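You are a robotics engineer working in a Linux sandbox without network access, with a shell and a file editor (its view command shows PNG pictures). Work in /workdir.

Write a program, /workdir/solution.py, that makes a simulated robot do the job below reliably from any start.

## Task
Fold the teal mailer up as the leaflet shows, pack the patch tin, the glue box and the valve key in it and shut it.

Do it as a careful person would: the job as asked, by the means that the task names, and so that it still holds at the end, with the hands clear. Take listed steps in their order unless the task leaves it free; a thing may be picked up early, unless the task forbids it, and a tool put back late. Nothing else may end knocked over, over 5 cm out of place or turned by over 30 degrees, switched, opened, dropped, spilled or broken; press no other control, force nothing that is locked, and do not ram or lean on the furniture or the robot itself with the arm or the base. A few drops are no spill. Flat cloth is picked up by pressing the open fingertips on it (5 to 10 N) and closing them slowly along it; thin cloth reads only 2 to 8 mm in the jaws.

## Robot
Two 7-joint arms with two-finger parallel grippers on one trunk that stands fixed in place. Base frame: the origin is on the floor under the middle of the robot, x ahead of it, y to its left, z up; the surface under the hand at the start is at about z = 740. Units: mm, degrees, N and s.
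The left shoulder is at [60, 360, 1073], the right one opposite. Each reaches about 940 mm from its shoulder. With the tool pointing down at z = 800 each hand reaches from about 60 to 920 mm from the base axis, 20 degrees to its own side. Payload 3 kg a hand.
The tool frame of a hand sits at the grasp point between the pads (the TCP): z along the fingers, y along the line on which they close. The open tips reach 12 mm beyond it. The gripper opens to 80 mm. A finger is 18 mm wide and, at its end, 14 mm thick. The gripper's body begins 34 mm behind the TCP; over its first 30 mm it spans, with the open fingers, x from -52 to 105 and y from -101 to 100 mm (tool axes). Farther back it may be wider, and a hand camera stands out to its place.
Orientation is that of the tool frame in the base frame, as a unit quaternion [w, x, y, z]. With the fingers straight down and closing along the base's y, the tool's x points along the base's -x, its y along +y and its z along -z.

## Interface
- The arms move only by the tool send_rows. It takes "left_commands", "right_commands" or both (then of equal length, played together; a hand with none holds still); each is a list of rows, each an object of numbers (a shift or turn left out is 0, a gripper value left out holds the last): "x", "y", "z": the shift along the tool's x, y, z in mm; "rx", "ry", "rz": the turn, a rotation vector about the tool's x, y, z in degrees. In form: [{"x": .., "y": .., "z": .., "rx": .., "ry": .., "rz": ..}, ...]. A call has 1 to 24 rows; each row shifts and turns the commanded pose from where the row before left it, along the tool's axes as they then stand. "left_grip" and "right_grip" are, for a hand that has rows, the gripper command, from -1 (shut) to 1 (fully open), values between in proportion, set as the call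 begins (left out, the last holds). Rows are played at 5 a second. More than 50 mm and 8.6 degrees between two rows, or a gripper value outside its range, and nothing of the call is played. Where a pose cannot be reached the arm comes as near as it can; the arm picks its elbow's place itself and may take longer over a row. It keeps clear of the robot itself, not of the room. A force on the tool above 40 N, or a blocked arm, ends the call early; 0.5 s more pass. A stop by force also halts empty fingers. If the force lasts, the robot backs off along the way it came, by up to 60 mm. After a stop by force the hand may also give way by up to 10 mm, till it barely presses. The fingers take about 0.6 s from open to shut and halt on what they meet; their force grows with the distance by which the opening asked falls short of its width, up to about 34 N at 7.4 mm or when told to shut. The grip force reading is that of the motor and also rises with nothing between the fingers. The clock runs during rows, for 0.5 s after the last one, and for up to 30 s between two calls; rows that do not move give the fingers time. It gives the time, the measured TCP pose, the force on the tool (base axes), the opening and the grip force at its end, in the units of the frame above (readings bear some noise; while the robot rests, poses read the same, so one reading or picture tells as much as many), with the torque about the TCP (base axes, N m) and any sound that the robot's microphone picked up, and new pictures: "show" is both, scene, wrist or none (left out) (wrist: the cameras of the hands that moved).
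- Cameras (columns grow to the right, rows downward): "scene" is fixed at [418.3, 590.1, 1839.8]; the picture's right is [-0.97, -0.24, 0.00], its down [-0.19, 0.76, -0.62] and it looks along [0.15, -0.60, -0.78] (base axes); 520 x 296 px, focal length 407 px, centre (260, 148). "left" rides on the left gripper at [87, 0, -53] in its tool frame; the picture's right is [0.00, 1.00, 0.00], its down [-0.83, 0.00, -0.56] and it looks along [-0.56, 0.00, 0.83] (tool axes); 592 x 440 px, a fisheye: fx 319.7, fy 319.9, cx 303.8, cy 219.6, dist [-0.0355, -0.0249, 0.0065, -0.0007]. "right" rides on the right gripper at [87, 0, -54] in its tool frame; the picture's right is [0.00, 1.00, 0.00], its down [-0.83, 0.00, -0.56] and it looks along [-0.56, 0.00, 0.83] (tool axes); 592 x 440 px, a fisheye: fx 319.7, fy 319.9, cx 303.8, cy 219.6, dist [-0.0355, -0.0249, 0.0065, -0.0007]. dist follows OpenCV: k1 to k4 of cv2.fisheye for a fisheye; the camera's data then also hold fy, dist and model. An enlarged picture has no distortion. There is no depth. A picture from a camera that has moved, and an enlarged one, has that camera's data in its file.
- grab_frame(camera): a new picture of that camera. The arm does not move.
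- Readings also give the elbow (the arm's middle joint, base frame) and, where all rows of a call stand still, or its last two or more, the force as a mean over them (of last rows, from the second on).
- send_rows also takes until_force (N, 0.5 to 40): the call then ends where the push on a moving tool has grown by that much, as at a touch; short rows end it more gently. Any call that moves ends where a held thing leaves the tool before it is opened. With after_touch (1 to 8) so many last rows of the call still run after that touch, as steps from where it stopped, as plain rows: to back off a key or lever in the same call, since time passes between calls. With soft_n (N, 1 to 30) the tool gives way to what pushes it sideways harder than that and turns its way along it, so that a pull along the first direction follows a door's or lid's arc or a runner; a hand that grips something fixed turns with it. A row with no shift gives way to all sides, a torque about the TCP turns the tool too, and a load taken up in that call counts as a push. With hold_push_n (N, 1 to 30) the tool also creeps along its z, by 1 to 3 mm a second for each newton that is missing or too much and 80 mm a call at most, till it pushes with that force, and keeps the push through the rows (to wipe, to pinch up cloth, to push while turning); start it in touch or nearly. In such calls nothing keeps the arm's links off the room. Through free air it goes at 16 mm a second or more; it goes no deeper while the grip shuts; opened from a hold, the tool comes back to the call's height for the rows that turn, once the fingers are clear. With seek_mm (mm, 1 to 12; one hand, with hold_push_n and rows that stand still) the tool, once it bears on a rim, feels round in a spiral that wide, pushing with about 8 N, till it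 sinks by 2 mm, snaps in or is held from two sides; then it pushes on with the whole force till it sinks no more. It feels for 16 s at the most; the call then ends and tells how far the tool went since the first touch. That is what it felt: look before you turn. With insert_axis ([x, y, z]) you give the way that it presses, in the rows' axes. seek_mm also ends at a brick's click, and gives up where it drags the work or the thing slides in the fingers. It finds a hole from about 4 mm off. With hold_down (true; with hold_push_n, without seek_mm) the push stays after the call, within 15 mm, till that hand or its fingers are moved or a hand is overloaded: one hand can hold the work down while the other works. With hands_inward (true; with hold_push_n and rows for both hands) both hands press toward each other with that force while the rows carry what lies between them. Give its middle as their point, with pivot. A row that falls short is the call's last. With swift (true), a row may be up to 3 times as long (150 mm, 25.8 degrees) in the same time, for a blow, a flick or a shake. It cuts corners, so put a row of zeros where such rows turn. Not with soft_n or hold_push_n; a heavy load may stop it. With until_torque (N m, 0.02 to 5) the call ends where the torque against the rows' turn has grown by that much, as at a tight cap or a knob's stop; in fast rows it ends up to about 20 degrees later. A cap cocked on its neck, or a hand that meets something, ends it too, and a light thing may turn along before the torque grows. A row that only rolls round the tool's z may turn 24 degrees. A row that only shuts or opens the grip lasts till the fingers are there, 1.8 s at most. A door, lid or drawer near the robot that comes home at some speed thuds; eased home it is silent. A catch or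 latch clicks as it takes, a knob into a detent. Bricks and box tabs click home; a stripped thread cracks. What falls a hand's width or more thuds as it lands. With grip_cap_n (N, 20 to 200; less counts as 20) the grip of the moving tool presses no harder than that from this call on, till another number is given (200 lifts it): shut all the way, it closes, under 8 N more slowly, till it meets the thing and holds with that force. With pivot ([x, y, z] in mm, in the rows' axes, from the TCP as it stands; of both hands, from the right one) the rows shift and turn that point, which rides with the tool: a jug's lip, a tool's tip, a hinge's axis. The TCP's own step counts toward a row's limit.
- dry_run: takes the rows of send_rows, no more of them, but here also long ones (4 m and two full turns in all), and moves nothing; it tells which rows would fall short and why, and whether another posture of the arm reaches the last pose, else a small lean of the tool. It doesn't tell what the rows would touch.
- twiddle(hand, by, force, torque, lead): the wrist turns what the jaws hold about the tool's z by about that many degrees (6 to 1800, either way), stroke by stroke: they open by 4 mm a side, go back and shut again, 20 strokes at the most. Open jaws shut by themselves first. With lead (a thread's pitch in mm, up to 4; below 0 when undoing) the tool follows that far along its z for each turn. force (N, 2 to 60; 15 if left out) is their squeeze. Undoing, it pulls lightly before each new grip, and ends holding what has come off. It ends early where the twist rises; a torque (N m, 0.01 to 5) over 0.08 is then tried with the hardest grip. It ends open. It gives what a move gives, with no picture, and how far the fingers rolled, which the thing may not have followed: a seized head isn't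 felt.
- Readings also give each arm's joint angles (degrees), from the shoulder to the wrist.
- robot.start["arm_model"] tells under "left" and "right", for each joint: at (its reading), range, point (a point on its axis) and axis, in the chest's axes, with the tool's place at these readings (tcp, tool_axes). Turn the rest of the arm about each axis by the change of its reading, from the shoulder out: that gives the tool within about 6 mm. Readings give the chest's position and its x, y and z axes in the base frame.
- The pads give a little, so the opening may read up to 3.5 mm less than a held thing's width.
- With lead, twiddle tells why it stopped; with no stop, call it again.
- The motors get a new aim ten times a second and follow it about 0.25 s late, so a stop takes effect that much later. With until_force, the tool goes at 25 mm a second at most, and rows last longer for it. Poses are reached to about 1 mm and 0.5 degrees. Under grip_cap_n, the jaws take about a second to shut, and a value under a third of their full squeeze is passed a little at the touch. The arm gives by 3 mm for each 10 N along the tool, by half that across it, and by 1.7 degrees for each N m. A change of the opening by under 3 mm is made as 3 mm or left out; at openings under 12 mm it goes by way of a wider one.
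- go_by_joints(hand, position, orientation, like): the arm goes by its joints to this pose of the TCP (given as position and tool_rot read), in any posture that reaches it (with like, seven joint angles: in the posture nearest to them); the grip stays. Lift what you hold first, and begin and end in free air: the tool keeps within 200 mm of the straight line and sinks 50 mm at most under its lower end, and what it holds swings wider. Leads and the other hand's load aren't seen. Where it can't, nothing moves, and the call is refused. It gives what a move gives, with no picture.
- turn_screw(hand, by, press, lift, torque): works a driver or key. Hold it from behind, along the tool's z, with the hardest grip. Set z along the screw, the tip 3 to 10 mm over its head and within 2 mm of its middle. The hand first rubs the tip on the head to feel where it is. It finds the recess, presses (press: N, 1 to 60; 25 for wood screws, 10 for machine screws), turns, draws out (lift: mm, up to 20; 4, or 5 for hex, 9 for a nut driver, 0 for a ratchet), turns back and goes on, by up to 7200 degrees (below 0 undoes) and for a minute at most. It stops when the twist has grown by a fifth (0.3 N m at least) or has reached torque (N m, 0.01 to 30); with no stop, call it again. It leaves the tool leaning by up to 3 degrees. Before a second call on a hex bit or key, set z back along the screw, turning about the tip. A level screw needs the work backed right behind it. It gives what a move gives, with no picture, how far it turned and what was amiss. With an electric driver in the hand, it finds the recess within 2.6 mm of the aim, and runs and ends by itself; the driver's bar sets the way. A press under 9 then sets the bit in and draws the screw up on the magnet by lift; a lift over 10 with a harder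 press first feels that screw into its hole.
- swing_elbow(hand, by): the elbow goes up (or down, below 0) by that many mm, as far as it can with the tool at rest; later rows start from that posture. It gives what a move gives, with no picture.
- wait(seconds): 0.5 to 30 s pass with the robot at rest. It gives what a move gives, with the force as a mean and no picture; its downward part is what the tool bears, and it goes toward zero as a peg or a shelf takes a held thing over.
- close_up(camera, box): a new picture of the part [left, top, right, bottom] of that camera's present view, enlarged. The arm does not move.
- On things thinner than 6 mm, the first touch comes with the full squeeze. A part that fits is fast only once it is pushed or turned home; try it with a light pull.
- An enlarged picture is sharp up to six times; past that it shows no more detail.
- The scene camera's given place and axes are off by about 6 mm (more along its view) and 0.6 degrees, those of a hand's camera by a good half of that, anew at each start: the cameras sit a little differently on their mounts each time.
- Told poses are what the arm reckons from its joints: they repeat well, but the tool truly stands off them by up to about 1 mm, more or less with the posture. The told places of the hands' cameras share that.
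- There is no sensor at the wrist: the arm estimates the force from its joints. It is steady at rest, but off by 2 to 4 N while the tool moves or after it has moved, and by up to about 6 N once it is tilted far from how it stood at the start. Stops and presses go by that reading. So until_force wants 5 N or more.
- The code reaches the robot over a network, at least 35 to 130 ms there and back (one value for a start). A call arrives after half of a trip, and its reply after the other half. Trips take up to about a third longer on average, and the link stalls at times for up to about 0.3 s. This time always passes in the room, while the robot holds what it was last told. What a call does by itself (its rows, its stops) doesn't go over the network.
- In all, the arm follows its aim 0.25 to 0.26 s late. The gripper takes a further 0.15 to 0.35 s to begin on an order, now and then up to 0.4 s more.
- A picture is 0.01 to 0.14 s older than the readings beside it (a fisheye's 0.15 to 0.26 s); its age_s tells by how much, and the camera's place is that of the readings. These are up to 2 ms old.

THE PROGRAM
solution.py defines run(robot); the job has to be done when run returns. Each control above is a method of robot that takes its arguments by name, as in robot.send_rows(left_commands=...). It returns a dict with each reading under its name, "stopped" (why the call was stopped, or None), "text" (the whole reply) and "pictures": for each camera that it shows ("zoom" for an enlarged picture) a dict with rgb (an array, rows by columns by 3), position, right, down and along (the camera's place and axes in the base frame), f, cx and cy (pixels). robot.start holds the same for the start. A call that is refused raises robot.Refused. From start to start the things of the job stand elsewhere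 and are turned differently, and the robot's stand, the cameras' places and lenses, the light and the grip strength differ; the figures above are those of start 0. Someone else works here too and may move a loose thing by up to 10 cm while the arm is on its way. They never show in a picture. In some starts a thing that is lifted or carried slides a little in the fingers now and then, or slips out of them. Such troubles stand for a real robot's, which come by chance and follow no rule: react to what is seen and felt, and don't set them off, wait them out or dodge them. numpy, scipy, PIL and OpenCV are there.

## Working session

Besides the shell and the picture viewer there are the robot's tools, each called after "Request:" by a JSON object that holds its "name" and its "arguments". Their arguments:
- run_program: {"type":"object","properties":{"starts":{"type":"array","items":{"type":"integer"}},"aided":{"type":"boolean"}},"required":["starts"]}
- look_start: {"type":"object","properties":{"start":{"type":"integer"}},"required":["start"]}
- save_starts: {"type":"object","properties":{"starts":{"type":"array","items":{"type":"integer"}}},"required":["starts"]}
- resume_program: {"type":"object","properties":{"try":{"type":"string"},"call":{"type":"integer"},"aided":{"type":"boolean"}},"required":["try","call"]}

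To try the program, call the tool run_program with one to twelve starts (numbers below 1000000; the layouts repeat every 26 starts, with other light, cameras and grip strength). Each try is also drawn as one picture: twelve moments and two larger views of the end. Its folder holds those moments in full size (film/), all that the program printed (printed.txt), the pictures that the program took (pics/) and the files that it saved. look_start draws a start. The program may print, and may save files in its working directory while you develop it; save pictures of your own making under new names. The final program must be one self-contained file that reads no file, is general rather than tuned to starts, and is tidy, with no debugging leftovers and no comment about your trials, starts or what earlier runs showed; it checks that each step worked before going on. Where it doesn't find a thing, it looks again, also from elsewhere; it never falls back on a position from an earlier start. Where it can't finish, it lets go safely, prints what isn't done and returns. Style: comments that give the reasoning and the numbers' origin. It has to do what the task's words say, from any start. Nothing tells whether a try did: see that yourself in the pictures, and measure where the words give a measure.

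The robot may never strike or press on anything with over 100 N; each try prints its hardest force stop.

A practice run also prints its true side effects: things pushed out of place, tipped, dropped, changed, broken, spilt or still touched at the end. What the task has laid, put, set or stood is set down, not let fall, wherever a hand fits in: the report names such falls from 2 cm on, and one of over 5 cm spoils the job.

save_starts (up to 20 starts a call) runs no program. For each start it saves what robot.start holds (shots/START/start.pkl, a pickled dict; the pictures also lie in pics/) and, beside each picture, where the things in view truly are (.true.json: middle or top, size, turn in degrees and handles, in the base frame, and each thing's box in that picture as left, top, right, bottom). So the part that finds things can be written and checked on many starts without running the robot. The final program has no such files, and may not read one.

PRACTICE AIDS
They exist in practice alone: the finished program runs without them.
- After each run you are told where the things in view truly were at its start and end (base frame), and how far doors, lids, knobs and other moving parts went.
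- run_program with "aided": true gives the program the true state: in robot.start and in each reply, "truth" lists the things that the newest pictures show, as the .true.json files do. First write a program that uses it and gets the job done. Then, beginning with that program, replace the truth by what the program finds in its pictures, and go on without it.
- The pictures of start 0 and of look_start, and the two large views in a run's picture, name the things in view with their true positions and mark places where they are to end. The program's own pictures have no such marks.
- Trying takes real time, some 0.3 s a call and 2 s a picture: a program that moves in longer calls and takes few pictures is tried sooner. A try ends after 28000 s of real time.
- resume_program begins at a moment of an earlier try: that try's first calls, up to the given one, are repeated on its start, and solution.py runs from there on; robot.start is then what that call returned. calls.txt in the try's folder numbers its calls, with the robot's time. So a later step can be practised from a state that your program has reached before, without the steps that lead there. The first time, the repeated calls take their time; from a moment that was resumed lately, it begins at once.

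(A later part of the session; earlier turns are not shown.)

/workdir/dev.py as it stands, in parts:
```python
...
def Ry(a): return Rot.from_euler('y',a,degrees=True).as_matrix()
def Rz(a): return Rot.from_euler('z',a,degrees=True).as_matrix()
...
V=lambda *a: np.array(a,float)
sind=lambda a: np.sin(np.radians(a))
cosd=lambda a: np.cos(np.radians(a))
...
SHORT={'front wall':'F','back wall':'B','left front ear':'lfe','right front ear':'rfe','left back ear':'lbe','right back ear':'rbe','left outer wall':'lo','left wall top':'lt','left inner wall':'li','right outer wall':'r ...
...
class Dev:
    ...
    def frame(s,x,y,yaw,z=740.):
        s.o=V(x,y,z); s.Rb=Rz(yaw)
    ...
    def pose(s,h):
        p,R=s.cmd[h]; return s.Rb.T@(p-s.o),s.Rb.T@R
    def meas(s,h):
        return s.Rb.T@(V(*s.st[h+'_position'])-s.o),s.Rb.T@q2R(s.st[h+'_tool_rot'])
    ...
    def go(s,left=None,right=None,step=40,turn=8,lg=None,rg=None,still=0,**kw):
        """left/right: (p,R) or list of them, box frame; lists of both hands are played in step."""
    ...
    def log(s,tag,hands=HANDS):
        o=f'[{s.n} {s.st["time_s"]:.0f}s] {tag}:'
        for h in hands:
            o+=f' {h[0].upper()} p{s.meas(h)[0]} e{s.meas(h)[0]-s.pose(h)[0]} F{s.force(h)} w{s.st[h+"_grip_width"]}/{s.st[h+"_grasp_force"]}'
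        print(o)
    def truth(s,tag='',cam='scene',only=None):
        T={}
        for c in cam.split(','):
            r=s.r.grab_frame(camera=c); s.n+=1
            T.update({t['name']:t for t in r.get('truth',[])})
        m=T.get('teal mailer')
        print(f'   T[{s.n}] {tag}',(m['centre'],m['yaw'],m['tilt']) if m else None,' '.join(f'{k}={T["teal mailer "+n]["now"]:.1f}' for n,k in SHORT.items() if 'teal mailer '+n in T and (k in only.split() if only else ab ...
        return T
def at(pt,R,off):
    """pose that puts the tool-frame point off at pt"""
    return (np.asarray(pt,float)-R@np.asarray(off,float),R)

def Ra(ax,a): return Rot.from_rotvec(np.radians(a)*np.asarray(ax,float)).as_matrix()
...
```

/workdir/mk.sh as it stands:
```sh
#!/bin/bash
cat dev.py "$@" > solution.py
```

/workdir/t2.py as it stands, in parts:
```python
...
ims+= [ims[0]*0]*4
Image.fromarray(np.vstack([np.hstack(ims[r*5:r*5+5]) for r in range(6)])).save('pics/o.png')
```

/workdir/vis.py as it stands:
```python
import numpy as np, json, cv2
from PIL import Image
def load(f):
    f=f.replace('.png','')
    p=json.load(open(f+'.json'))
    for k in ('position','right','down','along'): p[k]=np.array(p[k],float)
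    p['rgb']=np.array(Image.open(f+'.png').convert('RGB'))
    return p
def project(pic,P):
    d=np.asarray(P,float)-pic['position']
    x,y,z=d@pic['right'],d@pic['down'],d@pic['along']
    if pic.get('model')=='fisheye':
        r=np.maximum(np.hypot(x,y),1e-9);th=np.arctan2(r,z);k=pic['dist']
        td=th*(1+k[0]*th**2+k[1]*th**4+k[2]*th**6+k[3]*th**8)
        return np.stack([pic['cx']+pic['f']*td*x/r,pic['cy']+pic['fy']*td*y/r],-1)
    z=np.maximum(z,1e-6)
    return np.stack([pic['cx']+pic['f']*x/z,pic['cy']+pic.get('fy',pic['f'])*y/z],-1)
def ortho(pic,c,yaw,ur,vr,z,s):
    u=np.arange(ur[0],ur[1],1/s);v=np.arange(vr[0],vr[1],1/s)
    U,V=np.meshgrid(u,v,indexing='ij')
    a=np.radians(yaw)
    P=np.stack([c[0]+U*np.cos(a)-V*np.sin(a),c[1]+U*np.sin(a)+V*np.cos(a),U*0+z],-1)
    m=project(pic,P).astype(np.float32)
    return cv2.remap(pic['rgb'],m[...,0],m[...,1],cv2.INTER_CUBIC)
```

Request:
{"name": "run_program", "arguments": {"starts": [7], "aided": true}}

```text
start 7: the program ran to its end; ended at 13 s after 8 calls; force stops 1, the hardest at 40 N; side effects: rk box is still touched; picture: runs/024_start7/film.png
truly, at the start (base frame, mm): teal mailer middle [580.0, -29.0, 742.0], turned -91.0 degrees; patch tin middle [483.0, 162.0, 748.0], turned 170.0 degrees; teal mailer inside top [584.0, -29.0, 743.0], turned -91.0 degrees; glue box middle [481.0, -317.0, 748.0], turned 36.0 degrees; valve key middle [596.0, -383.0, 748.0], turned -120.0 degrees; teal mailer left front ear middle [503.0, 80.0, 742.0], turned to 0.0 degrees (shut 90.0, open 0.0); teal mailer left outer wall middle [582.0, 88.0, 742.0], turned to 0.0 degrees (shut 90.0, open 0.0); teal mailer left wall top middle [583.0, 121.0, 742.0], turned to -0.0 degrees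 (shut 90.0, open 0.0); teal mailer left inner wall middle [584.0, 152.0, 742.0], turned to -0.0 degrees (shut 90.0, open 0.0); teal mailer front wall middle [500.0, -27.0, 742.0], turned to -0.0 degrees (shut 90.0, open 0.0); teal mailer left back ear middle [661.0, 77.0, 741.0], turned to 0.0 degrees (shut 90.0, open 0.0); teal mailer right inner wall middle [576.0, -210.0, 742.0], turned to -0.0 degrees (shut 90.0, open 0.0); teal mailer back wall middle [661.0, -31.0, 741.0], turned to -0.0 degrees (shut 90.0, open 0.0); teal mailer right wall top middle [577.0, -179.0, 742.0], turned to -0.0 degrees (shut 90.0, open 0.0); teal mailer left lid wing middle [742.0, 66.0, 741.0], turned to 0.0 degrees (shut 90.0, open 0.0); teal mailer right outer wall middle [577.0, -147.0, 742.0], turned to 0.0 degrees (shut 90.0, open 0.0)
truly, at the end (base frame, mm): teal mailer middle [590.0, -29.0, 742.0], turned -91.0 degrees; patch tin middle [483.0, 162.0, 748.0], turned 170.0 degrees; teal mailer inside top [594.0, -29.0, 743.0], turned -91.0 degrees; glue box middle [481.0, -317.0, 748.0], turned 36.0 degrees; valve key middle [596.0, -383.0, 748.0], turned -120.0 degrees; teal mailer front wall middle [510.0, -27.0, 742.0], turned to 1.0 degrees (shut 90.0, open 0.0); teal mailer right front ear middle [509.0, -135.0, 742.0], turned to 0.0 degrees (shut 90.0, open 0.0); teal mailer right outer wall middle [587.0, -146.0, 742.0], turned to 0.0 degrees (shut 90.0, open 0.0); teal mailer right wall top middle [587.0, -179.0, 742.0], turned to -0.0 degrees (shut 90.0, open 0.0); teal mailer left front ear middle [513.0, 80.0, 742.0], turned to 0.0 degrees (shut 90.0, open 0.0); teal mailer back wall middle [671.0, -31.0, 742.0], turned to -0.0 degrees (shut 90.0, open 0.0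); teal mailer right inner wall middle [586.0, -210.0, 742.0], turned to -0.0 degrees (shut 90.0, open 0.0); teal mailer left outer wall middle [592.0, 89.0, 742.0], turned to 0.0 degrees (shut 90.0, open 0.0); teal mailer right back ear middle [667.0, -138.0, 742.0], turned to 0.0 degrees (shut 90.0, open 0.0); teal mailer left wall top middle [593.0, 121.0, 742.0], turned to -0.0 degrees (shut 90.0, open 0.0); teal mailer left back ear middle [671.0, 77.0, 742.0], turned to 0.0 degrees (shut 90.0, open 0.0)
truly, parts that move: teal mailer left front ear turns from 90 (shut) to 0 (open) degrees: 0 at the start, 0 to 0 on the way, 0 at the end; teal mailer left outer wall turns from 90 (shut) to 0 (open) degrees: 0 at the start, 0 to 0 on the way, 0 at the end; teal mailer left wall top turns from 90 (shut) to 0 (open) degrees: -0 at the start, -0 to -0 on the way, -0 at the end; teal mailer left inner wall turns from 90 (shut) to 0 (open) degrees: -0 at the start, -0 to -0 on the way, -0 at the end; teal mailer front wall turns from 90 (shut) to 0 (open) degrees: -0 at the start, -0 to 1 on the way, 1 at the end; teal mailer left back ear turns from 90 (shut) to 0 (open) degrees: 0 at the start, 0 to 0 on the way, 0 at the end; teal mailer right inner wall turns from 90 (shut) to 0 (open) degrees: -0 at the start, -0 to -0 on the way, -0 at the end; teal mailer back wall turns from 90 (shut) to 0 (open) degrees: -0 at the start, -0 to -0 on the way, -0 at the end
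[5 9s] touch: R p[-68.  -35.2  14.4] e[-0.1 -0.2 -0.3] F[0.7 0.  1.7] w76.0/0.0
[6 10s] press: R p[-66.5 -34.2  14. ] e[-0.   0.8  8.8] F[-7.5 -3.6 21. ] w75.8/0.0
[7 12s] squeeze 72: R p[-66.1 -34.1  14. ] e[0.4 0.9 8.8] F[-6.8 -3.  21. ] w75.5/9.6
  ! 8 stopped in row 2 (right hand): the force on the tool passed its limit at 40 N (the readings are from after the stop); the commanded pose is now the measured one
[8 13s] short: L p[-59.7 329.5 250.8] e[ 0.3 -0.5  0.8] F[-1.3 -1.9  1.1] w80.0/0.1 R p[-65.  -33.5  15.1] e[0. 0. 0.] F[1.3 1.7 1.7] w73.5/0.2
{'left': [14.4, -7.0, -7.3, 139.5, -1.0, 47.4, 6.7], 'right': [27.0, 33.4, 5.4, 126.2, -9.3, 20.4, -48.1]}
ABORT
```

```bash
cd /workdir; python3 - <<'EOF'
s=open('dev.py').read()
s=s.replace("def at(pt,R,off):",'''    def locate(s,cam,tag='',only=None):
        T=s.truth(tag,cam,only); m=T['teal mailer']; A=[];B=[]
        for n,p in (('',(0,0)),(' inside',(4,0))):
            if 'teal mailer'+n in T: t=T['teal mailer'+n]; A.append(p); B.append((t.get('centre') or t['top'])[:2])
        for n,p in (('front wall',(-51.5,0)),('back wall',(51.5,0)),('left outer wall',(0,88)),('right outer wall',(0,-88))):
            if 'teal mailer '+n in T: A.append(p); B.append(T['teal mailer '+n]['pivot'][:2])
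        A=np.array(A,float);B=np.array(B,float); a=A-A.mean(0); b=B-B.mean(0); y0=np.radians(m['yaw']+90); y0=np.array([np.cos(y0),np.sin(y0)])*8000
        yaw=np.degrees(np.arctan2((a[:,0]*b[:,1]-a[:,1]*b[:,0]).sum()+y0[1],(a*b).sum()+y0[0]))
        c=B.mean(0)-Rz(yaw)[:2,:2]@A.mean(0); s.frame(c[0],c[1],yaw); s.T=T; return T
    def ang(s,k):
        n=[a for a,b in SHORT.items() if b==k][0]; return s.T['teal mailer '+n]['now']
def at(pt,R,off):''')
open('dev.py','w').write(s)
EOF
cat > e5.py <<'EOF'
def pry(d,h,H,e,r,R0,tmax=33,only='',press=10,turn=1,sq=4):
    g=h[0]+'g'; sg=np.sign(R0[:,1]@e); ax=np.cross(e,Z); w0=76.; sB=r-w0-14
    def P(t,w,z,s=0): return at(H+(sB+s)*e+Z*z,Ra(ax,t)@R0,(0,-sg*(w/2+14),12.2))
    def W(t): return -sB*cosd(t)+np.sqrt(r*r-(sB*sind(t))**2)-14
    d.go(**{h:P(0,w0,70,4),g:w0}); d.go(**{h:P(-2,w0,9,4)},step=20); d.go(**{h:P(-2,w0,4.3,4)},step=3)
    d.go(**{h:P(-2,w0,4.3,-3)},step=3); H=H-2*e
    try:
        d.go(**{h:P(0,w0,3-press,-2)},step=3,still=1)
        w=w0-sq
        d.go(**{g:w},still=3); d.log(f'squeeze {w}',[h])
        for t in (1,2,3,4,6,8,11,14,18,22,26):
            d.go(**{h:P(t,W(t),3-press,-2)},turn=turn); d.log(f'tilt {t} {W(t):.1f}',[h])
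            if W(t+4)-w<2: w-=3.2; d.go(**{g:w},still=3); d.log('sq',[h])
    except SystemExit_: pass
    d.truth('',h,only)
    p,R=d.pose(h); d.go(**{h:(p+Z*press,R)}); d.go(**{g:80},still=3); d.go(**{h:(p+Z*70+e*10,R)}); d.go(**{h:P(0,w0,100)}); d.locate(h,'rest',only)
def main(robot):
    d=Dev(robot); d.frame(579.7,-29.1,-1.3); d.joints=lambda:''
    d.go(left=(V(-60,330,250),D),right=(V(-80,-200,200),Rz(90)@D))
    pry(d,'right',V(-51.5,-35,0),V(-1,0,0),57,Rz(90)@D,only='F',press=7)
    d.go(right=(V(0,-170,120),D))
    pry(d,'right',V(-25,-149.5,0),V(0,-1,0),58,D,only='ro rt ri',press=7)
EOF
./mk.sh e5.py
```

```text
(no output)
```

Request:
{"name": "run_program", "arguments": {"starts": [7], "aided": true}}

```text
start 7: the program ran to its end; ended at 65 s after 52 calls; force stops 0; side effects: none; picture: runs/025_start7/film.png
truly, at the start (base frame, mm): teal mailer middle [580.0, -29.0, 742.0], turned -91.0 degrees; patch tin middle [483.0, 162.0, 748.0], turned 170.0 degrees; teal mailer inside top [584.0, -29.0, 743.0], turned -91.0 degrees; glue box middle [481.0, -317.0, 748.0], turned 36.0 degrees; valve key middle [596.0, -383.0, 748.0], turned -120.0 degrees; teal mailer left front ear middle [503.0, 80.0, 742.0], turned to 0.0 degrees (shut 90.0, open 0.0); teal mailer left outer wall middle [582.0, 88.0, 742.0], turned to 0.0 degrees (shut 90.0, open 0.0); teal mailer left wall top middle [583.0, 121.0, 742.0], turned to -0.0 degrees (shut 90.0, open 0.0); teal mailer left inner wall middle [584.0, 152.0, 742.0], turned to -0.0 degrees (shut 90.0, open 0.0); teal mailer front wall middle [500.0, -27.0, 742.0], turned to -0.0 degrees (shut 90.0, open 0.0); teal mailer left back ear middle [661.0, 77.0, 741.0], turned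 to 0.0 degrees (shut 90.0, open 0.0); teal mailer right inner wall middle [576.0, -210.0, 742.0], turned to -0.0 degrees (shut 90.0, open 0.0); teal mailer back wall middle [661.0, -31.0, 741.0], turned to -0.0 degrees (shut 90.0, open 0.0); teal mailer right wall top middle [577.0, -179.0, 742.0], turned to -0.0 degrees (shut 90.0, open 0.0); teal mailer left lid wing middle [742.0, 66.0, 741.0], turned to 0.0 degrees (shut 90.0, open 0.0); teal mailer right outer wall middle [577.0, -147.0, 742.0], turned to 0.0 degrees (shut 90.0, open 0.0)
truly, at the end (base frame, mm): teal mailer middle [590.0, -16.0, 742.0], turned -92.0 degrees; patch tin middle [483.0, 162.0, 748.0], turned 170.0 degrees; teal mailer inside top [594.0, -17.0, 743.0], turned -92.0 degrees; glue box middle [481.0, -317.0, 748.0], turned 36.0 degrees; valve key middle [596.0, -383.0, 748.0], turned -120.0 degrees; teal mailer right inner wall middle [584.0, -198.0, 742.0], turned to -0.4 degrees (shut 90.0, open 0.0); teal mailer right wall top middle [585.0, -166.0, 742.0], turned to 0.4 degrees (shut 90.0, open 0.0); teal mailer right outer wall middle [586.0, -134.0, 741.0], turned to -0.0 degrees (shut 90.0, open 0.0); teal mailer right front ear middle [507.0, -121.0, 742.0], turned to 0.1 degrees (shut 90.0, open 0.0); teal mailer right back ear middle [665.0, -126.0, 742.0], turned to 0.0 degrees (shut 90.0, open 0.0); teal mailer front wall middle [510.0, -14.0, 742.0], turned to 0.0 degrees (shut 90.0, open 0.0); teal mailer right lid wing middle [746.0, -120.0, 742.0], turned to 0.0 degrees (shut 90.0, open 0.0); teal mailer back wall middle [671.0, -19.0, 742.0], turned to 0.0 degrees (shut 90.0, open 0.0); teal mailer lid middle [750.0, -22.0, 742.0], turned to -0.0 degrees (shut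 90.0, open 0.0); teal mailer left inner wall middle [596.0, 165.0, 742.0], turned to 0.0 degrees (shut 90.0, open 0.0); teal mailer left wall top middle [595.0, 133.0, 742.0], turned to 0.0 degrees (shut 90.0, open 0.0)
truly, parts that move: teal mailer left front ear turns from 90 (shut) to 0 (open) degrees: 0 at the start, 0 to 0 on the way, 0 at the end; teal mailer left outer wall turns from 90 (shut) to 0 (open) degrees: 0 at the start, 0 to 0 on the way, -0 at the end; teal mailer left wall top turns from 90 (shut) to 0 (open) degrees: -0 at the start, -0 to -0 on the way, 0 at the end; teal mailer left inner wall turns from 90 (shut) to 0 (open) degrees: -0 at the start, -0 to -0 on the way, 0 at the end; teal mailer front wall turns from 90 (shut) to 0 (open) degrees: -0 at the start, -0 to 7.8 on the way, 0 at the end; teal mailer left back ear turns from 90 (shut) to 0 (open) degrees: 0 at the start, 0 to 0 on the way, 0 at the end; teal mailer right inner wall turns from 90 (shut) to 0 (open) degrees: -0 at the start, -0.4 to 10.3 on the way, -0.4 at the end; teal mailer back wall turns from 90 (shut) to 0 (open) degrees: -0 at the start, -0 to -0 on the way, 0 at the end
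10 14s] tilt 3 75.9: R p[-64.9 -34.4  16.4] e[0.8 0.6 5.5] F[-1.5 -1.4 12.4] w73.5/4.9
[11 15s] tilt 4 75.9: R p[-64.8 -34.4  17.1] e[0.6 0.6 5.3] F[-1.  -1.8 11.3] w73.5/3.6
[12 16s] tilt 6 75.7: R p[-63.9 -34.2  18.6] e[0.9 0.8 5. ] F[-1.8 -0.5 12.9] w73.2/3.2
[13 17s] tilt 8 75.5: R p[-62.7 -34.   20. ] e[1.3 1.  4.7] F[-0.2 -0.5 11. ] w72.0/0.1
[14 19s] tilt 11 75.0: R p[-61.5 -33.9  22.6] e[1.2 1.1 4.8] F[ 0.6  0.5 10.6] w72.0/0.1
[15 20s] tilt 14 74.5: R p[-60.4 -33.9  25.3] e[0.8 1.1 5.1] F[-0.9 -1.8 12.1] w71.8/0.2
[16 21s] sq: R p[-59.7 -33.8  25. ] e[1.5 1.2 4.8] F[ 0.4 -0.4 10.6] w68.5/0.1
[17 23s] tilt 18 73.5: R p[-57.7 -33.9  27.9] e[1.2 1.1 4.6] F[ 0.5  0.1 10.5] w68.2/0.0
[18 24s] tilt 22 72.2: R p[-55.7 -34.   30.9] e[0.7 1.  4.8] F[-1.1  0.4 12.7] w68.0/0.0
[19 26s] sq: R p[-54.7 -34.   30.5] e[1.7 1.  4.4] F[-1.2  0.8 10.8] w64.5/0.0
[20 27s] tilt 26 70.8: R p[-52.5 -33.9  33.1] e[1.  1.1 4.5] F[-0.4 -0.3  8.5] w64.5/0.1
   T[21]  ([586.0, -28.0, 741.0], -91.0, 0) F=0.0
   T[26] rest ([588.0, -28.0, 742.0], -91.0, 0) F=0.0
[33 44s] squeeze 72.0: R p[ -24.2 -166.2   14.2] e[ 0.8 -0.7  6. ] F[-2.8 -1.1 13.4] w75.2/9.7
[34 45s] tilt 1 76.0: R p[ -24.3 -166.    15.1] e[ 0.7 -0.7  6. ] F[-3.4 -1.  13.4] w75.2/9.5
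[35 46s] tilt 2 76.0: R p[ -24.5 -165.8   15.7] e[ 0.5 -0.7  5.7] F[-1.9 -2.7 12.7] w75.2/9.4
[36 47s] tilt 3 75.9: R p[ -24.3 -165.3   16.6] e[ 0.7 -0.5  5.7] F[-1.1 -2.8 11.4] w75.0/9.5
[37 48s] tilt 4 75.9: R p[ -23.8 -165.2   17.2] e[ 1.2 -0.7  5.4] F[-1.3 -2.2 11.1] w75.0/9.2
[38 49s] tilt 6 75.7: R p[ -24.3 -164.3   19.1] e[ 0.7 -0.5  5.5] F[-2.  -1.9 11.5] w75.0/8.3
[39 50s] tilt 8 75.5: R p[ -24.4 -163.8   20.6] e[ 0.6 -0.7  5.3] F[-0.1 -4.1 11.5] w74.8/7.5
[40 51s] tilt 11 75.1: R p[ -24.3 -162.4   23.2] e[ 0.7 -0.6  5.4] F[-0.6 -1.9 12. ] w74.2/5.8
[41 52s] tilt 14 74.5: R p[ -24.2 -161.1   25.2] e[ 0.8 -0.8  5. ] F[-0.1 -4.2 12.1] w73.8/4.2
[42 54s] sq: R p[ -24.4 -161.    24.9] e[ 0.6 -0.7  4.7] F[-0.2 -2.4 10.5] w68.0/0.1
[43 56s] tilt 18 73.6: R p[ -24.6 -159.1   27.7] e[ 0.4 -1.   4.4] F[-0.1 -2.4  9.1] w68.0/0.0
[44 57s] tilt 22 72.4: R p[ -24.1 -156.5   30.8] e[ 0.9 -1.   4.7] F[-1.  -2.3 10.4] w67.8/0.0
[45 58s] tilt 26 71.0: R p[ -24.  -153.6   33.4] e[ 1.  -0.9  4.7] F[ 1.8 -3.7 11.1] w67.8/0.0
[46 60s] sq: R p[ -24.3 -152.7   33. ] e[ 0.7 -0.   4.3] F[ 1.5 -1.5  9.9] w64.0/0.0
   T[47]  ([590.0, -19.0, 742.0], -92.0, 0) ro=-0.0 rt=0.4 ri=-0.4
   T[52] rest ([590.0, -16.0, 742.0], -92.0, 0) ro=-0.0 rt=0.4 ri=-0.4
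```

```bash
cd /workdir; cat > e6.py <<'EOF'
def main(robot):
    d=Dev(robot); d.frame(579.7,-29.1,-1.3)
    d.go(left=(V(-60,400,300),D))
    for u,v in ((140,-70),(-20,-130),(140,70),(-20,130)):
        R=Ry(34)@D
        d.go(right=(V(u,v,170)-R@V(87,0,-54),R),still=2)
        robot.close_up(camera='right',box=[104,20,504,420])
EOF
sed -i 's/R=Ry(34)@D/R=Ry(20)@D/' e6.py; ./mk.sh e6.py
```

```text
(no output)
```

Request:
{"name": "run_program", "arguments": {"starts": [7], "aided": true}}

```text
start 7: the program ran to its end; ended at 5 s after 2 calls; force stops 0; side effects: none; picture: runs/026_start7/film.png
truly, at the start (base frame, mm): teal mailer middle [580.0, -29.0, 742.0], turned -91.0 degrees; patch tin middle [483.0, 162.0, 748.0], turned 170.0 degrees; teal mailer inside top [584.0, -29.0, 743.0], turned -91.0 degrees; glue box middle [481.0, -317.0, 748.0], turned 36.0 degrees; valve key middle [596.0, -383.0, 748.0], turned -120.0 degrees; teal mailer left front ear middle [503.0, 80.0, 742.0], turned to 0.0 degrees (shut 90.0, open 0.0); teal mailer left outer wall middle [582.0, 88.0, 742.0], turned to 0.0 degrees (shut 90.0, open 0.0); teal mailer left wall top middle [583.0, 121.0, 742.0], turned to -0.0 degrees (shut 90.0, open 0.0); teal mailer left inner wall middle [584.0, 152.0, 742.0], turned to -0.0 degrees (shut 90.0, open 0.0); teal mailer front wall middle [500.0, -27.0, 742.0], turned to -0.0 degrees (shut 90.0, open 0.0); teal mailer left back ear middle [661.0, 77.0, 741.0], turned to 0.0 degrees (shut 90.0, open 0.0); teal mailer right inner wall middle [576.0, -210.0, 742.0], turned to -0.0 degrees (shut 90.0, open 0.0); teal mailer back wall middle [661.0, -31.0, 741.0], turned to -0.0 degrees (shut 90.0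, open 0.0); teal mailer right wall top middle [577.0, -179.0, 742.0], turned to -0.0 degrees (shut 90.0, open 0.0); teal mailer left lid wing middle [742.0, 66.0, 741.0], turned to 0.0 degrees (shut 90.0, open 0.0); teal mailer right outer wall middle [577.0, -147.0, 742.0], turned to 0.0 degrees (shut 90.0, open 0.0)
truly, at the end (base frame, mm): teal mailer middle [580.0, -29.0, 742.0], turned -91.0 degrees; patch tin middle [483.0, 162.0, 748.0], turned 170.0 degrees; teal mailer inside top [584.0, -29.0, 743.0], turned -91.0 degrees; glue box middle [481.0, -317.0, 748.0], turned 36.0 degrees; valve key middle [596.0, -383.0, 748.0], turned -120.0 degrees; teal mailer right lid wing middle [737.0, -131.0, 741.0], turned to 0.0 degrees (shut 90.0, open 0.0); teal mailer lid middle [739.0, -33.0, 741.0], turned to 0.0 degrees (shut 90.0, open 0.0); teal mailer tuck flap middle [814.0, -34.0, 741.0], turned to 0.0 degrees (shut 90.0, open 0.0); teal mailer right back ear middle [657.0, -138.0, 742.0], turned to -0.0 degrees (shut 90.0, open 0.0); teal mailer back wall middle [661.0, -31.0, 741.0], turned to -0.0 degrees (shut 90.0, open 0.0); teal mailer right outer wall middle [577.0, -147.0, 742.0], turned to 0.0 degrees (shut 90.0, open 0.0); teal mailer left lid wing middle [742.0, 66.0, 741.0], turned to 0.0 degrees (shut 90.0, open 0.0); teal mailer right wall top middle [577.0, -179.0, 742.0], turned to -0.0 degrees (shut 90.0, open 0.0); teal mailer right inner wall middle [576.0, -210.0, 742.0], turned to -0.0 degrees (shut 90.0, open 0.0); teal mailer left back ear middle [661.0, 77.0, 741.0], turned to 0.0 degrees (shut 90.0, open 0.0); leaflet middle [1005.0, -37.0, 873.0], turned -93.0 degrees
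truly, parts that move: teal mailer left front ear turns from 90 (shut) to 0 (open) degrees: 0 at the start, 0 to 0 on the way, 0 at the end; teal mailer left outer wall turns from 90 (shut) to 0 (open) degrees: 0 at the start, 0 to 0 on the way, 0 at the end; teal mailer left wall top turns from 90 (shut) to 0 (open) degrees: -0 at the start, -0 to -0 on the way, -0 at the end; teal mailer left inner wall turns from 90 (shut) to 0 (open) degrees: -0 at the start, -0 to -0 on the way, -0 at the end; teal mailer front wall turns from 90 (shut) to 0 (open) degrees: -0 at the start, -0 to -0 on the way, -0 at the end; teal mailer left back ear turns from 90 (shut) to 0 (open) degrees: 0 at the start, 0 to 0 on the way, 0 at the end; teal mailer right inner wall turns from 90 (shut) to 0 (open) degrees: -0 at the start, -0 to -0 on the way, -0 at the end; teal mailer back wall turns from 90 (shut) to 0 (open) degrees: -0 at the start, -0 to -0 on the way, -0 at the end
  ! 2 right hand out of reach, approached as far as the arm can: row 11 (row 11: the arm is stretched; short by 33.0 mm and 2.0 degrees)
[2 5s] short: L p[-60.2 399.7 299.8] e[-0.2 -0.3 -0.2] F[-1.4  0.9  1.2] w80.0/0.1 R p[184.  -89.6 107.2] e[0. 0. 0.] F[ 0.3 -0.2  1.9] w80.0/0.0
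{'left': [10.8, -11.5, -11.9, 136.1, -3.0, 55.3, -0.3], 'right': [14.9, 71.9, 6.1, 33.8, 0.2, 91.8, 18.9]}
ABORT
```

```bash
cd /workdir; cat > e6.py <<'EOF'
def main(robot):
    d=Dev(robot); d.frame(579.7,-29.1,-1.3)
    d.go(left=(V(-60,400,300),D))
    for u,v in ((150,-60),(-10,-130),(0,0),(-10,110)):
        R=Ry(-25)@Rz(180)@D
        d.go(right=(V(0,-130,150),Rz(90)@D)) if u==150 else 0
        R=Ry(-30)@Rz(180)@D
        d.go(right=(V(u,v,190)-R@V(87,0,-54),R),still=2)
        robot.close_up(camera='right',box=[104,20,504,420]); robot.grab_frame(camera='right')
EOF
./mk.sh e6.py
```

```text
(no output)
```

Request:
{"name": "run_program", "arguments": {"starts": [7], "aided": true}}

```text
start 7: the program ran to its end; ended at 15 s after 14 calls; force stops 0; side effects: none; picture: runs/027_start7/film.png
truly, at the start (base frame, mm): teal mailer middle [580.0, -29.0, 742.0], turned -91.0 degrees; patch tin middle [483.0, 162.0, 748.0], turned 170.0 degrees; teal mailer inside top [584.0, -29.0, 743.0], turned -91.0 degrees; glue box middle [481.0, -317.0, 748.0], turned 36.0 degrees; valve key middle [596.0, -383.0, 748.0], turned -120.0 degrees; teal mailer left front ear middle [503.0, 80.0, 742.0], turned to 0.0 degrees (shut 90.0, open 0.0); teal mailer left outer wall middle [582.0, 88.0, 742.0], turned to 0.0 degrees (shut 90.0, open 0.0); teal mailer left wall top middle [583.0, 121.0, 742.0], turned to -0.0 degrees (shut 90.0, open 0.0); teal mailer left inner wall middle [584.0, 152.0, 742.0], turned to -0.0 degrees (shut 90.0, open 0.0); teal mailer front wall middle [500.0, -27.0, 742.0], turned to -0.0 degrees (shut 90.0, open 0.0); teal mailer left back ear middle [661.0, 77.0, 741.0], turned to 0.0 degrees (shut 90.0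, open 0.0); teal mailer right inner wall middle [576.0, -210.0, 742.0], turned to -0.0 degrees (shut 90.0, open 0.0); teal mailer back wall middle [661.0, -31.0, 741.0], turned to -0.0 degrees (shut 90.0, open 0.0); teal mailer right wall top middle [577.0, -179.0, 742.0], turned to -0.0 degrees (shut 90.0, open 0.0); teal mailer left lid wing middle [742.0, 66.0, 741.0], turned to 0.0 degrees (shut 90.0, open 0.0); teal mailer right outer wall middle [577.0, -147.0, 742.0], turned to 0.0 degrees (shut 90.0, open 0.0)
truly, at the end (base frame, mm): teal mailer middle [580.0, -29.0, 742.0], turned -91.0 degrees; patch tin middle [483.0, 162.0, 748.0], turned 170.0 degrees; teal mailer inside top [584.0, -29.0, 743.0], turned -91.0 degrees; glue box middle [481.0, -317.0, 748.0], turned 36.0 degrees; valve key middle [596.0, -383.0, 748.0], turned -120.0 degrees; teal mailer left front ear middle [503.0, 80.0, 742.0], turned to 0.0 degrees (shut 90.0, open 0.0); teal mailer left outer wall middle [582.0, 88.0, 742.0], turned to 0.0 degrees (shut 90.0, open 0.0); teal mailer left wall top middle [583.0, 121.0, 742.0], turned to -0.0 degrees (shut 90.0, open 0.0); teal mailer left inner wall middle [584.0, 152.0, 742.0], turned to -0.0 degrees (shut 90.0, open 0.0); teal mailer front wall middle [500.0, -27.0, 742.0], turned to -0.0 degrees (shut 90.0, open 0.0); teal mailer left back ear middle [661.0, 77.0, 741.0], turned to 0.0 degrees (shut 90.0, open 0.0); teal mailer back wall middle [661.0, -31.0, 741.0], turned to -0.0 degrees (shut 90.0, open 0.0); teal mailer right front ear middle [499.0, -135.0, 742.0], turned to 0.0 degrees (shut 90.0, open 0.0); teal mailer left lid wing middle [742.0, 66.0, 741.0], turned to 0.0 degrees (shut 90.0, open 0.0); teal mailer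 right outer wall middle [577.0, -147.0, 742.0], turned to 0.0 degrees (shut 90.0, open 0.0); teal mailer lid middle [739.0, -33.0, 741.0], turned to 0.0 degrees (shut 90.0, open 0.0)
truly, parts that move: teal mailer left front ear turns from 90 (shut) to 0 (open) degrees: 0 at the start, 0 to 0 on the way, 0 at the end; teal mailer left outer wall turns from 90 (shut) to 0 (open) degrees: 0 at the start, 0 to 0 on the way, 0 at the end; teal mailer left wall top turns from 90 (shut) to 0 (open) degrees: -0 at the start, -0 to -0 on the way, -0 at the end; teal mailer left inner wall turns from 90 (shut) to 0 (open) degrees: -0 at the start, -0 to -0 on the way, -0 at the end; teal mailer front wall turns from 90 (shut) to 0 (open) degrees: -0 at the start, -0 to -0 on the way, -0 at the end; teal mailer left back ear turns from 90 (shut) to 0 (open) degrees: 0 at the start, 0 to 0 on the way, 0 at the end; teal mailer right inner wall turns from 90 (shut) to 0 (open) degrees: -0 at the start, -0 to -0 on the way, -0 at the end; teal mailer back wall turns from 90 (shut) to 0 (open) degrees: -0 at the start, -0 to -0 on the way, -0 at the end
```

```bash
cd /workdir; ls runs/027_start7/pics | grep png | tr '\n' ' '; cat > t3.py <<'EOF'
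from vis import *
import glob
fs=sorted(glob.glob('runs/027_start7/pics/*zoom.png'))
def o(f,ur,vr,s=6):
    p=load(f); im=ortho(p,(579.7,-29.1),-1.3,ur,vr,743,s).copy()
    for u in range(int(np.ceil(ur[0]/10)*10),ur[1],10):
        y=int((u-ur[0])*s); im[y,::3]=(255,255,0); cv2.putText(im,str(u),(0,y-2),0,.4,(255,0,0))
    for v in range(int(np.ceil(vr[0]/10)*10),vr[1],10):
        x=int((v-vr[0])*s); im[::3,x]=(255,255,0); cv2.putText(im,str(v),(x+2,10),0,.35,(255,0,0))
    return im
a=o(fs[0],(95,270),(-140,-20),5); b=o(fs[1],(-115,60),(-220,-60),5)
Image.fromarray(np.hstack([a,b])).save('pics/o.png')
EOF
python3 t3.py
```

```text
000_left.png 000_right.png 000_scene.png 005_zoom.png 006_right.png 009_zoom.png 010_right.png 012_zoom.png 013_right.png 015_zoom.png 016_right.png 
```

View /workdir/pics/o.png

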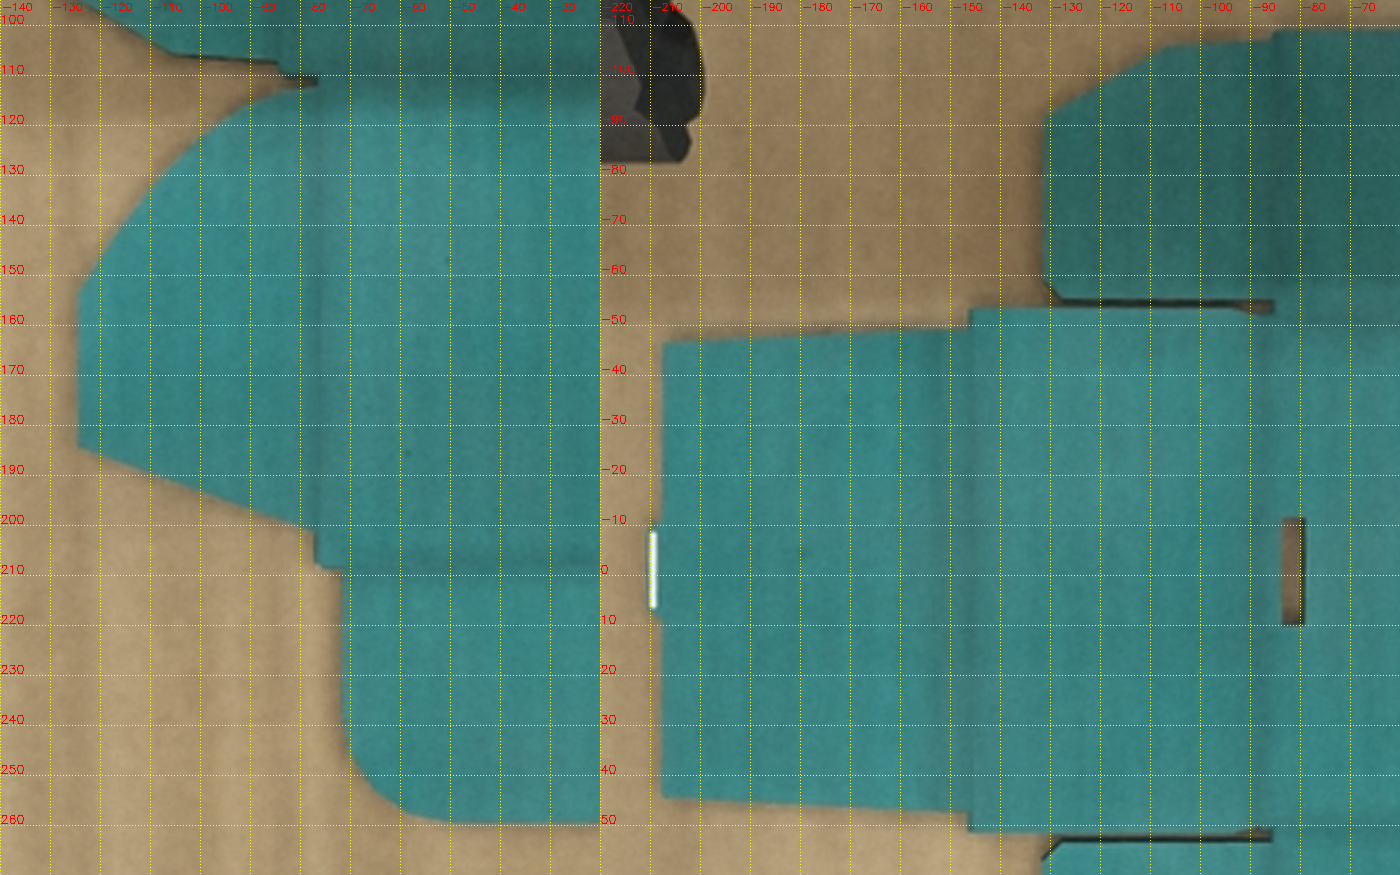

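```bash
cd /workdir; python3 -c "
import pickle,json,numpy as np
for i in range(26):
    s=pickle.load(open(f'shots/{i}/start.pkl','rb')); p=s['pictures']['scene']
    T={}
    for c in ('scene','left','right'):
        T.update({t['name']:t for t in json.load(open(f'shots/{i}/pics/000_{c}.true.json'))['things']})
    g=lambda n:(T[n]['centre'][:2] if n in T else None)
    print(i,np.round(p['position']),round(p['f']),g('teal mailer'),T['teal mailer']['yaw']+90 if 'teal mailer' in T else None,'tin',g('patch tin'),'glue',g('glue box'),'key',g('valve key'),'leaf',g('leaflet'))
" | sed 's/\.0//g'
```

```text
0 [ 418.  590. 1840.] 407 [546, -165] -22 tin [590, 109] glue [459, -467] key [573, -454] leaf None
1 [ 400. -954. 1367.] 345 [470, -61] -16 tin [402, 141] glue [490, -323] key [446, -501] leaf [912, -58]
2 [ 104.  804. 1598.] 407 [571, -33] 27 tin [576, 194] glue [507, -455] key [614, -309] leaf None
3 [ 629.  459. 1604.] 336 [523, -224] 9 tin [540, 140] glue [500, -507] key [701, -490] leaf None
4 [ 653. -890. 1824.] 407 [616, 50] 27 tin [607, 324] glue [755, -228] key [645, -298] leaf None
5 [-377. 1217. 2153.] 407 [574, -62] 2 tin [713, 197] glue [794, -274] key [699, -385] leaf None
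6 [ 356.  620. 1365.] 354 [551, -71] -13 tin [510, 188] glue [543, -387] key [622, -283] leaf None
7 [ 261.  518. 1472.] 396 [580, -29] -1 tin [483, 162] glue [481, -317] key [596, -383] leaf None
8 [ 323. -785. 1421.] 332 [614, -112] -23 tin [804, 213] glue [723, -351] key [510, -377] leaf None
9 [ 598.  466. 1469.] 370 [602, -142] 17 tin [692, 129] glue [514, -473] key [480, -351] leaf None
10 [-108. 2293. 2288.] 407 [589, -3] 19 tin [596, 318] glue [510, -316] key [701, -302] leaf None
11 [ 423.  643. 1330.] 381 [548, -33] 19 tin [726, 246] glue [640, -403] key [583, -288] leaf None
12 [ 127. 1067. 1893.] 407 [558, -57] -32 tin [572, 179] glue [571, -320] key [717, -391] leaf None
13 [ 607. -779. 1431.] 347 [596, -60] -17 tin [556, 159] glue [510, -338] key [608, -337] leaf None
14 [ 172.  838. 2206.] 407 [580, -56] -26 tin [461, 148] glue [438, -360] key [661, -338] leaf None
15 [  78. -421. 1902.] 407 [571, 50] 0 tin [810, 338] glue [575, -290] key [660, -222] leaf None
16 [-144. 1146. 1721.] 407 [617, -70] 14 tin [595, 244] glue [625, -492] key [728, -340] leaf None
17 [ 188.  891. 2149.] 407 [613, -23] 16 tin [765, 284] glue [597, -361] key [527, -245] leaf None
18 [ 333.  613. 1421.] 371 [512, -63] 25 tin [561, 260] glue [570, -383] key [754, -208] leaf None
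19 [ -50.  796. 2167.] 407 [465, -114] -34 tin [541, 251] glue [412, -436] key [647, -468] leaf None
20 [ 125. 1691. 1998.] 407 [611, -97] -13 tin [688, 248] glue [668, -336] key [842, -316] leaf None
21 [ 322. -767. 1407.] 336 [579, -91] 27 tin [666, 224] glue [561, -323] key [546, -438] leaf None
22 [ 100. -690. 1385.] 377 [562, 71] -2 tin [455, 262] glue [666, -201] key [481, -334] leaf None
23 [ 440.  802. 1736.] 407 [556, -111] 21 tin [636, 196] glue [801, -238] key [803, -345] leaf None
24 [  29. -783. 1354.] 395 [496, -48] -25 tin [456, 175] glue [509, -456] key [571, -349] leaf None
25 [  -76. -1563.  2181.] 407 [577, -69] 7 tin [618, 298] glue [444, -200] key [731, -252] leaf None
```

```bash
cd /workdir; cat > steps.py <<'EOF'
M=np.diag([1.,-1,1]); TIP=12.2; FX=8.8; FY=14.
def T(psi,az=0,lean=0): return Ra(np.cross(Z,V(cosd(az),sind(az),0)),lean)@Rz(psi)@D
FRONT,BACK,RIGHT,LEFT=180,0,-90,90
class Side:
    """w: the working hand, o: the other. Poses are written for w = right and mirrored for w = left."""
    def __init__(s,d,w): s.d=d; s.w=w; s.o='left' if w=='right' else 'right'; s.m=np.eye(3) if w=='right' else M
    def mir(s,x):
        if x is None: return None
        if isinstance(x,tuple): return (s.m@x[0],s.m@x[1]@s.m)
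        return [s.mir(y) for y in x]
    def go(s,w=None,o=None,wg=None,og=None,**kw):
        return s.d.go(**{s.w:s.mir(w),s.o:s.mir(o),s.w[0]+'g':wg,s.o[0]+'g':og},**kw)
    def pose(s,k): return s.mir(s.d.pose(getattr(s,k)))
    def shift(s,k,*dp,**kw):
        p,R=s.pose(k); return s.go(**{k:(p+V(*dp),R)},**kw)
def hold(s,pt,R,off,w,press=10):
    s.go(o=at(V(*pt,45),R,off),og=w); s.go(o=at(V(*pt,8),R,off),step=15); s.go(o=at(V(*pt,3-press),R,off),step=4,still=1); s.d.log('hold',[s.o])
def unhold(s,up=45):
    s.shift('o',0,0,16,step=6); s.shift('o',0,0,up-6)
def drag(d,x,y,yaw,psi=-180):
    s=Side(d,'right')
    for k in range(3):
        dp=d.Rb.T@(V(x,y,740)-d.o); dy=yaw-np.degrees(np.arctan2(d.Rb[1,0],d.Rb[0,0]))
        if np.linalg.norm(dp)<4 and abs(dy)<2: return
        R=T(psi); hold(s,(0,0),R,(0,0,TIP),80,7)
        p0,R0=d.meas('left'); p,_=d.pose('left')
        d.go(left=(p+dp,Rz(dy)@R),step=6,turn=3,still=1)
        e=p0+dp-d.meas('left')[0]; e[2]=0
        d.go(left=(p+dp+e,Rz(dy)@R),step=3,still=1); d.log('drag',['left'])
        q=d.meas('left')[0]; d.go(left=(V(q[0],q[1],TIP+6),Rz(dy)@R),step=4); s.shift('o',0,0,60)
        d.locate('left')
def wall_pose(hu,r,a,R,v,gap=0,s=15):
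    """closed fingers leaning to the front carry the edge of a panel that turns about u = hu"""
    e=V(-cosd(a),0,sind(a)); n=V(-sind(a),0,-cosd(a))
    return at(V(hu,v,1.5)+r*e+(1.5+gap)*n,R,(-FX,0,TIP-s))
def first_bends(d):
    s=Side(d,'right'); R=T(0,FRONT,35); v=-28
    RL=T(-180,BACK,8); off=(FX,0,TIP)
    P=lambda a,gap=0: wall_pose(51.5,160,a,R,v,gap)
    s.go(w=(V(-190,-150,120),T(0)),wg=0)
    hold(s,(85,0),RL,off,80)
    p=P(0,10)[0]; s.go(w=[(p+V(-30,0,60),R),(p+V(-30,0,0),R)]); s.go(w=P(0,10),step=10)
    s.go(w=[P(a) for a in range(0,43,3)],still=1); d.log('base up'); d.truth('','right')
    s.go(w=[P(a) for a in range(42,5,-3)]); s.shift('w',-40,0,0); unhold(s,60)
    d.locate('right,left')
    hold(s,(20,0),RL,off,80); d.locate('right')
    P=lambda a,gap=0: wall_pose(-51.5,57,a,R,v,gap)
    p=P(0,10)[0]; s.go(w=(p+V(-30,0,0),R)); s.go(w=P(0,10),step=10)
    s.go(w=[P(a) for a in range(0,46,5)],still=1); d.log('F up'); d.truth('','right')
    s.go(w=[P(a) for a in range(45,4,-5)]); s.shift('w',-30,0,0); s.shift('w',0,-60,120); d.locate('right')
RB=T(-90,RIGHT,45)
def lid_pose(a,gap=0,r=180):
    e=V(cosd(a),0,sind(a)); n=V(sind(a),0,-cosd(a)); sl=np.interp(a,(60,100),(15,28))
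    pts=np.array([(x,y,z) for y in (-FY,FY) for x,z in ((FX,TIP-sl),(FX,TIP),(-FX,TIP))])@RB.T
    p=V(51.5,-71.5,1.5)+r*e; p[1]-=(RB@V(FX,0,TIP-sl))[1]
    return (p+n*(1.5+gap-(pts@n).min()),RB)
def back_wall(d):
    s=Side(d,'right')
    p=lid_pose(17,10)[0]
    s.go(w=(V(-50,-230,150),T(-45,RIGHT,25))); s.go(w=(V(p[0],-200,130),RB)); s.go(w=(p+V(0,-45,0),RB)); s.go(w=(p,RB),step=15)
    s.go(w=[lid_pose(a) for a in range(20,81,5)],still=1); d.log('B 80'); d.truth('','right')
    s.go(w=[lid_pose(a) for a in range(80,29,-5)]); unhold(s,70); d.locate('right')
    s.go(o=(V(0,172,85),T(-90,LEFT,10)),og=60)
    hold(s,(0,172),T(-90,LEFT,10),(FX,0,TIP),60)
    s.go(w=[lid_pose(a) for a in range(35,136,5)],still=1); d.log('B 135'); d.truth('','right')
    s.go(w=[lid_pose(a) for a in range(135,178,3)],still=1); d.log('B 177'); d.truth('','right')
    s.go(w=[lid_pose(a) for a in range(175,74,-5)]); s.shift('w',0,-90,0); d.locate('right')
EOF
cat > e7.py <<'EOF'
def main(robot):
    d=Dev(robot); d.locate('left,right,scene')
    d.go(left=(V(0,100,200),T(-90)),right=(V(-120,-250,200),D))
    drag(d,450+70,0,0)
    first_bends(d); back_wall(d)
EOF
./mk.sh steps.py e7.py
```

```text
(no output)
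```

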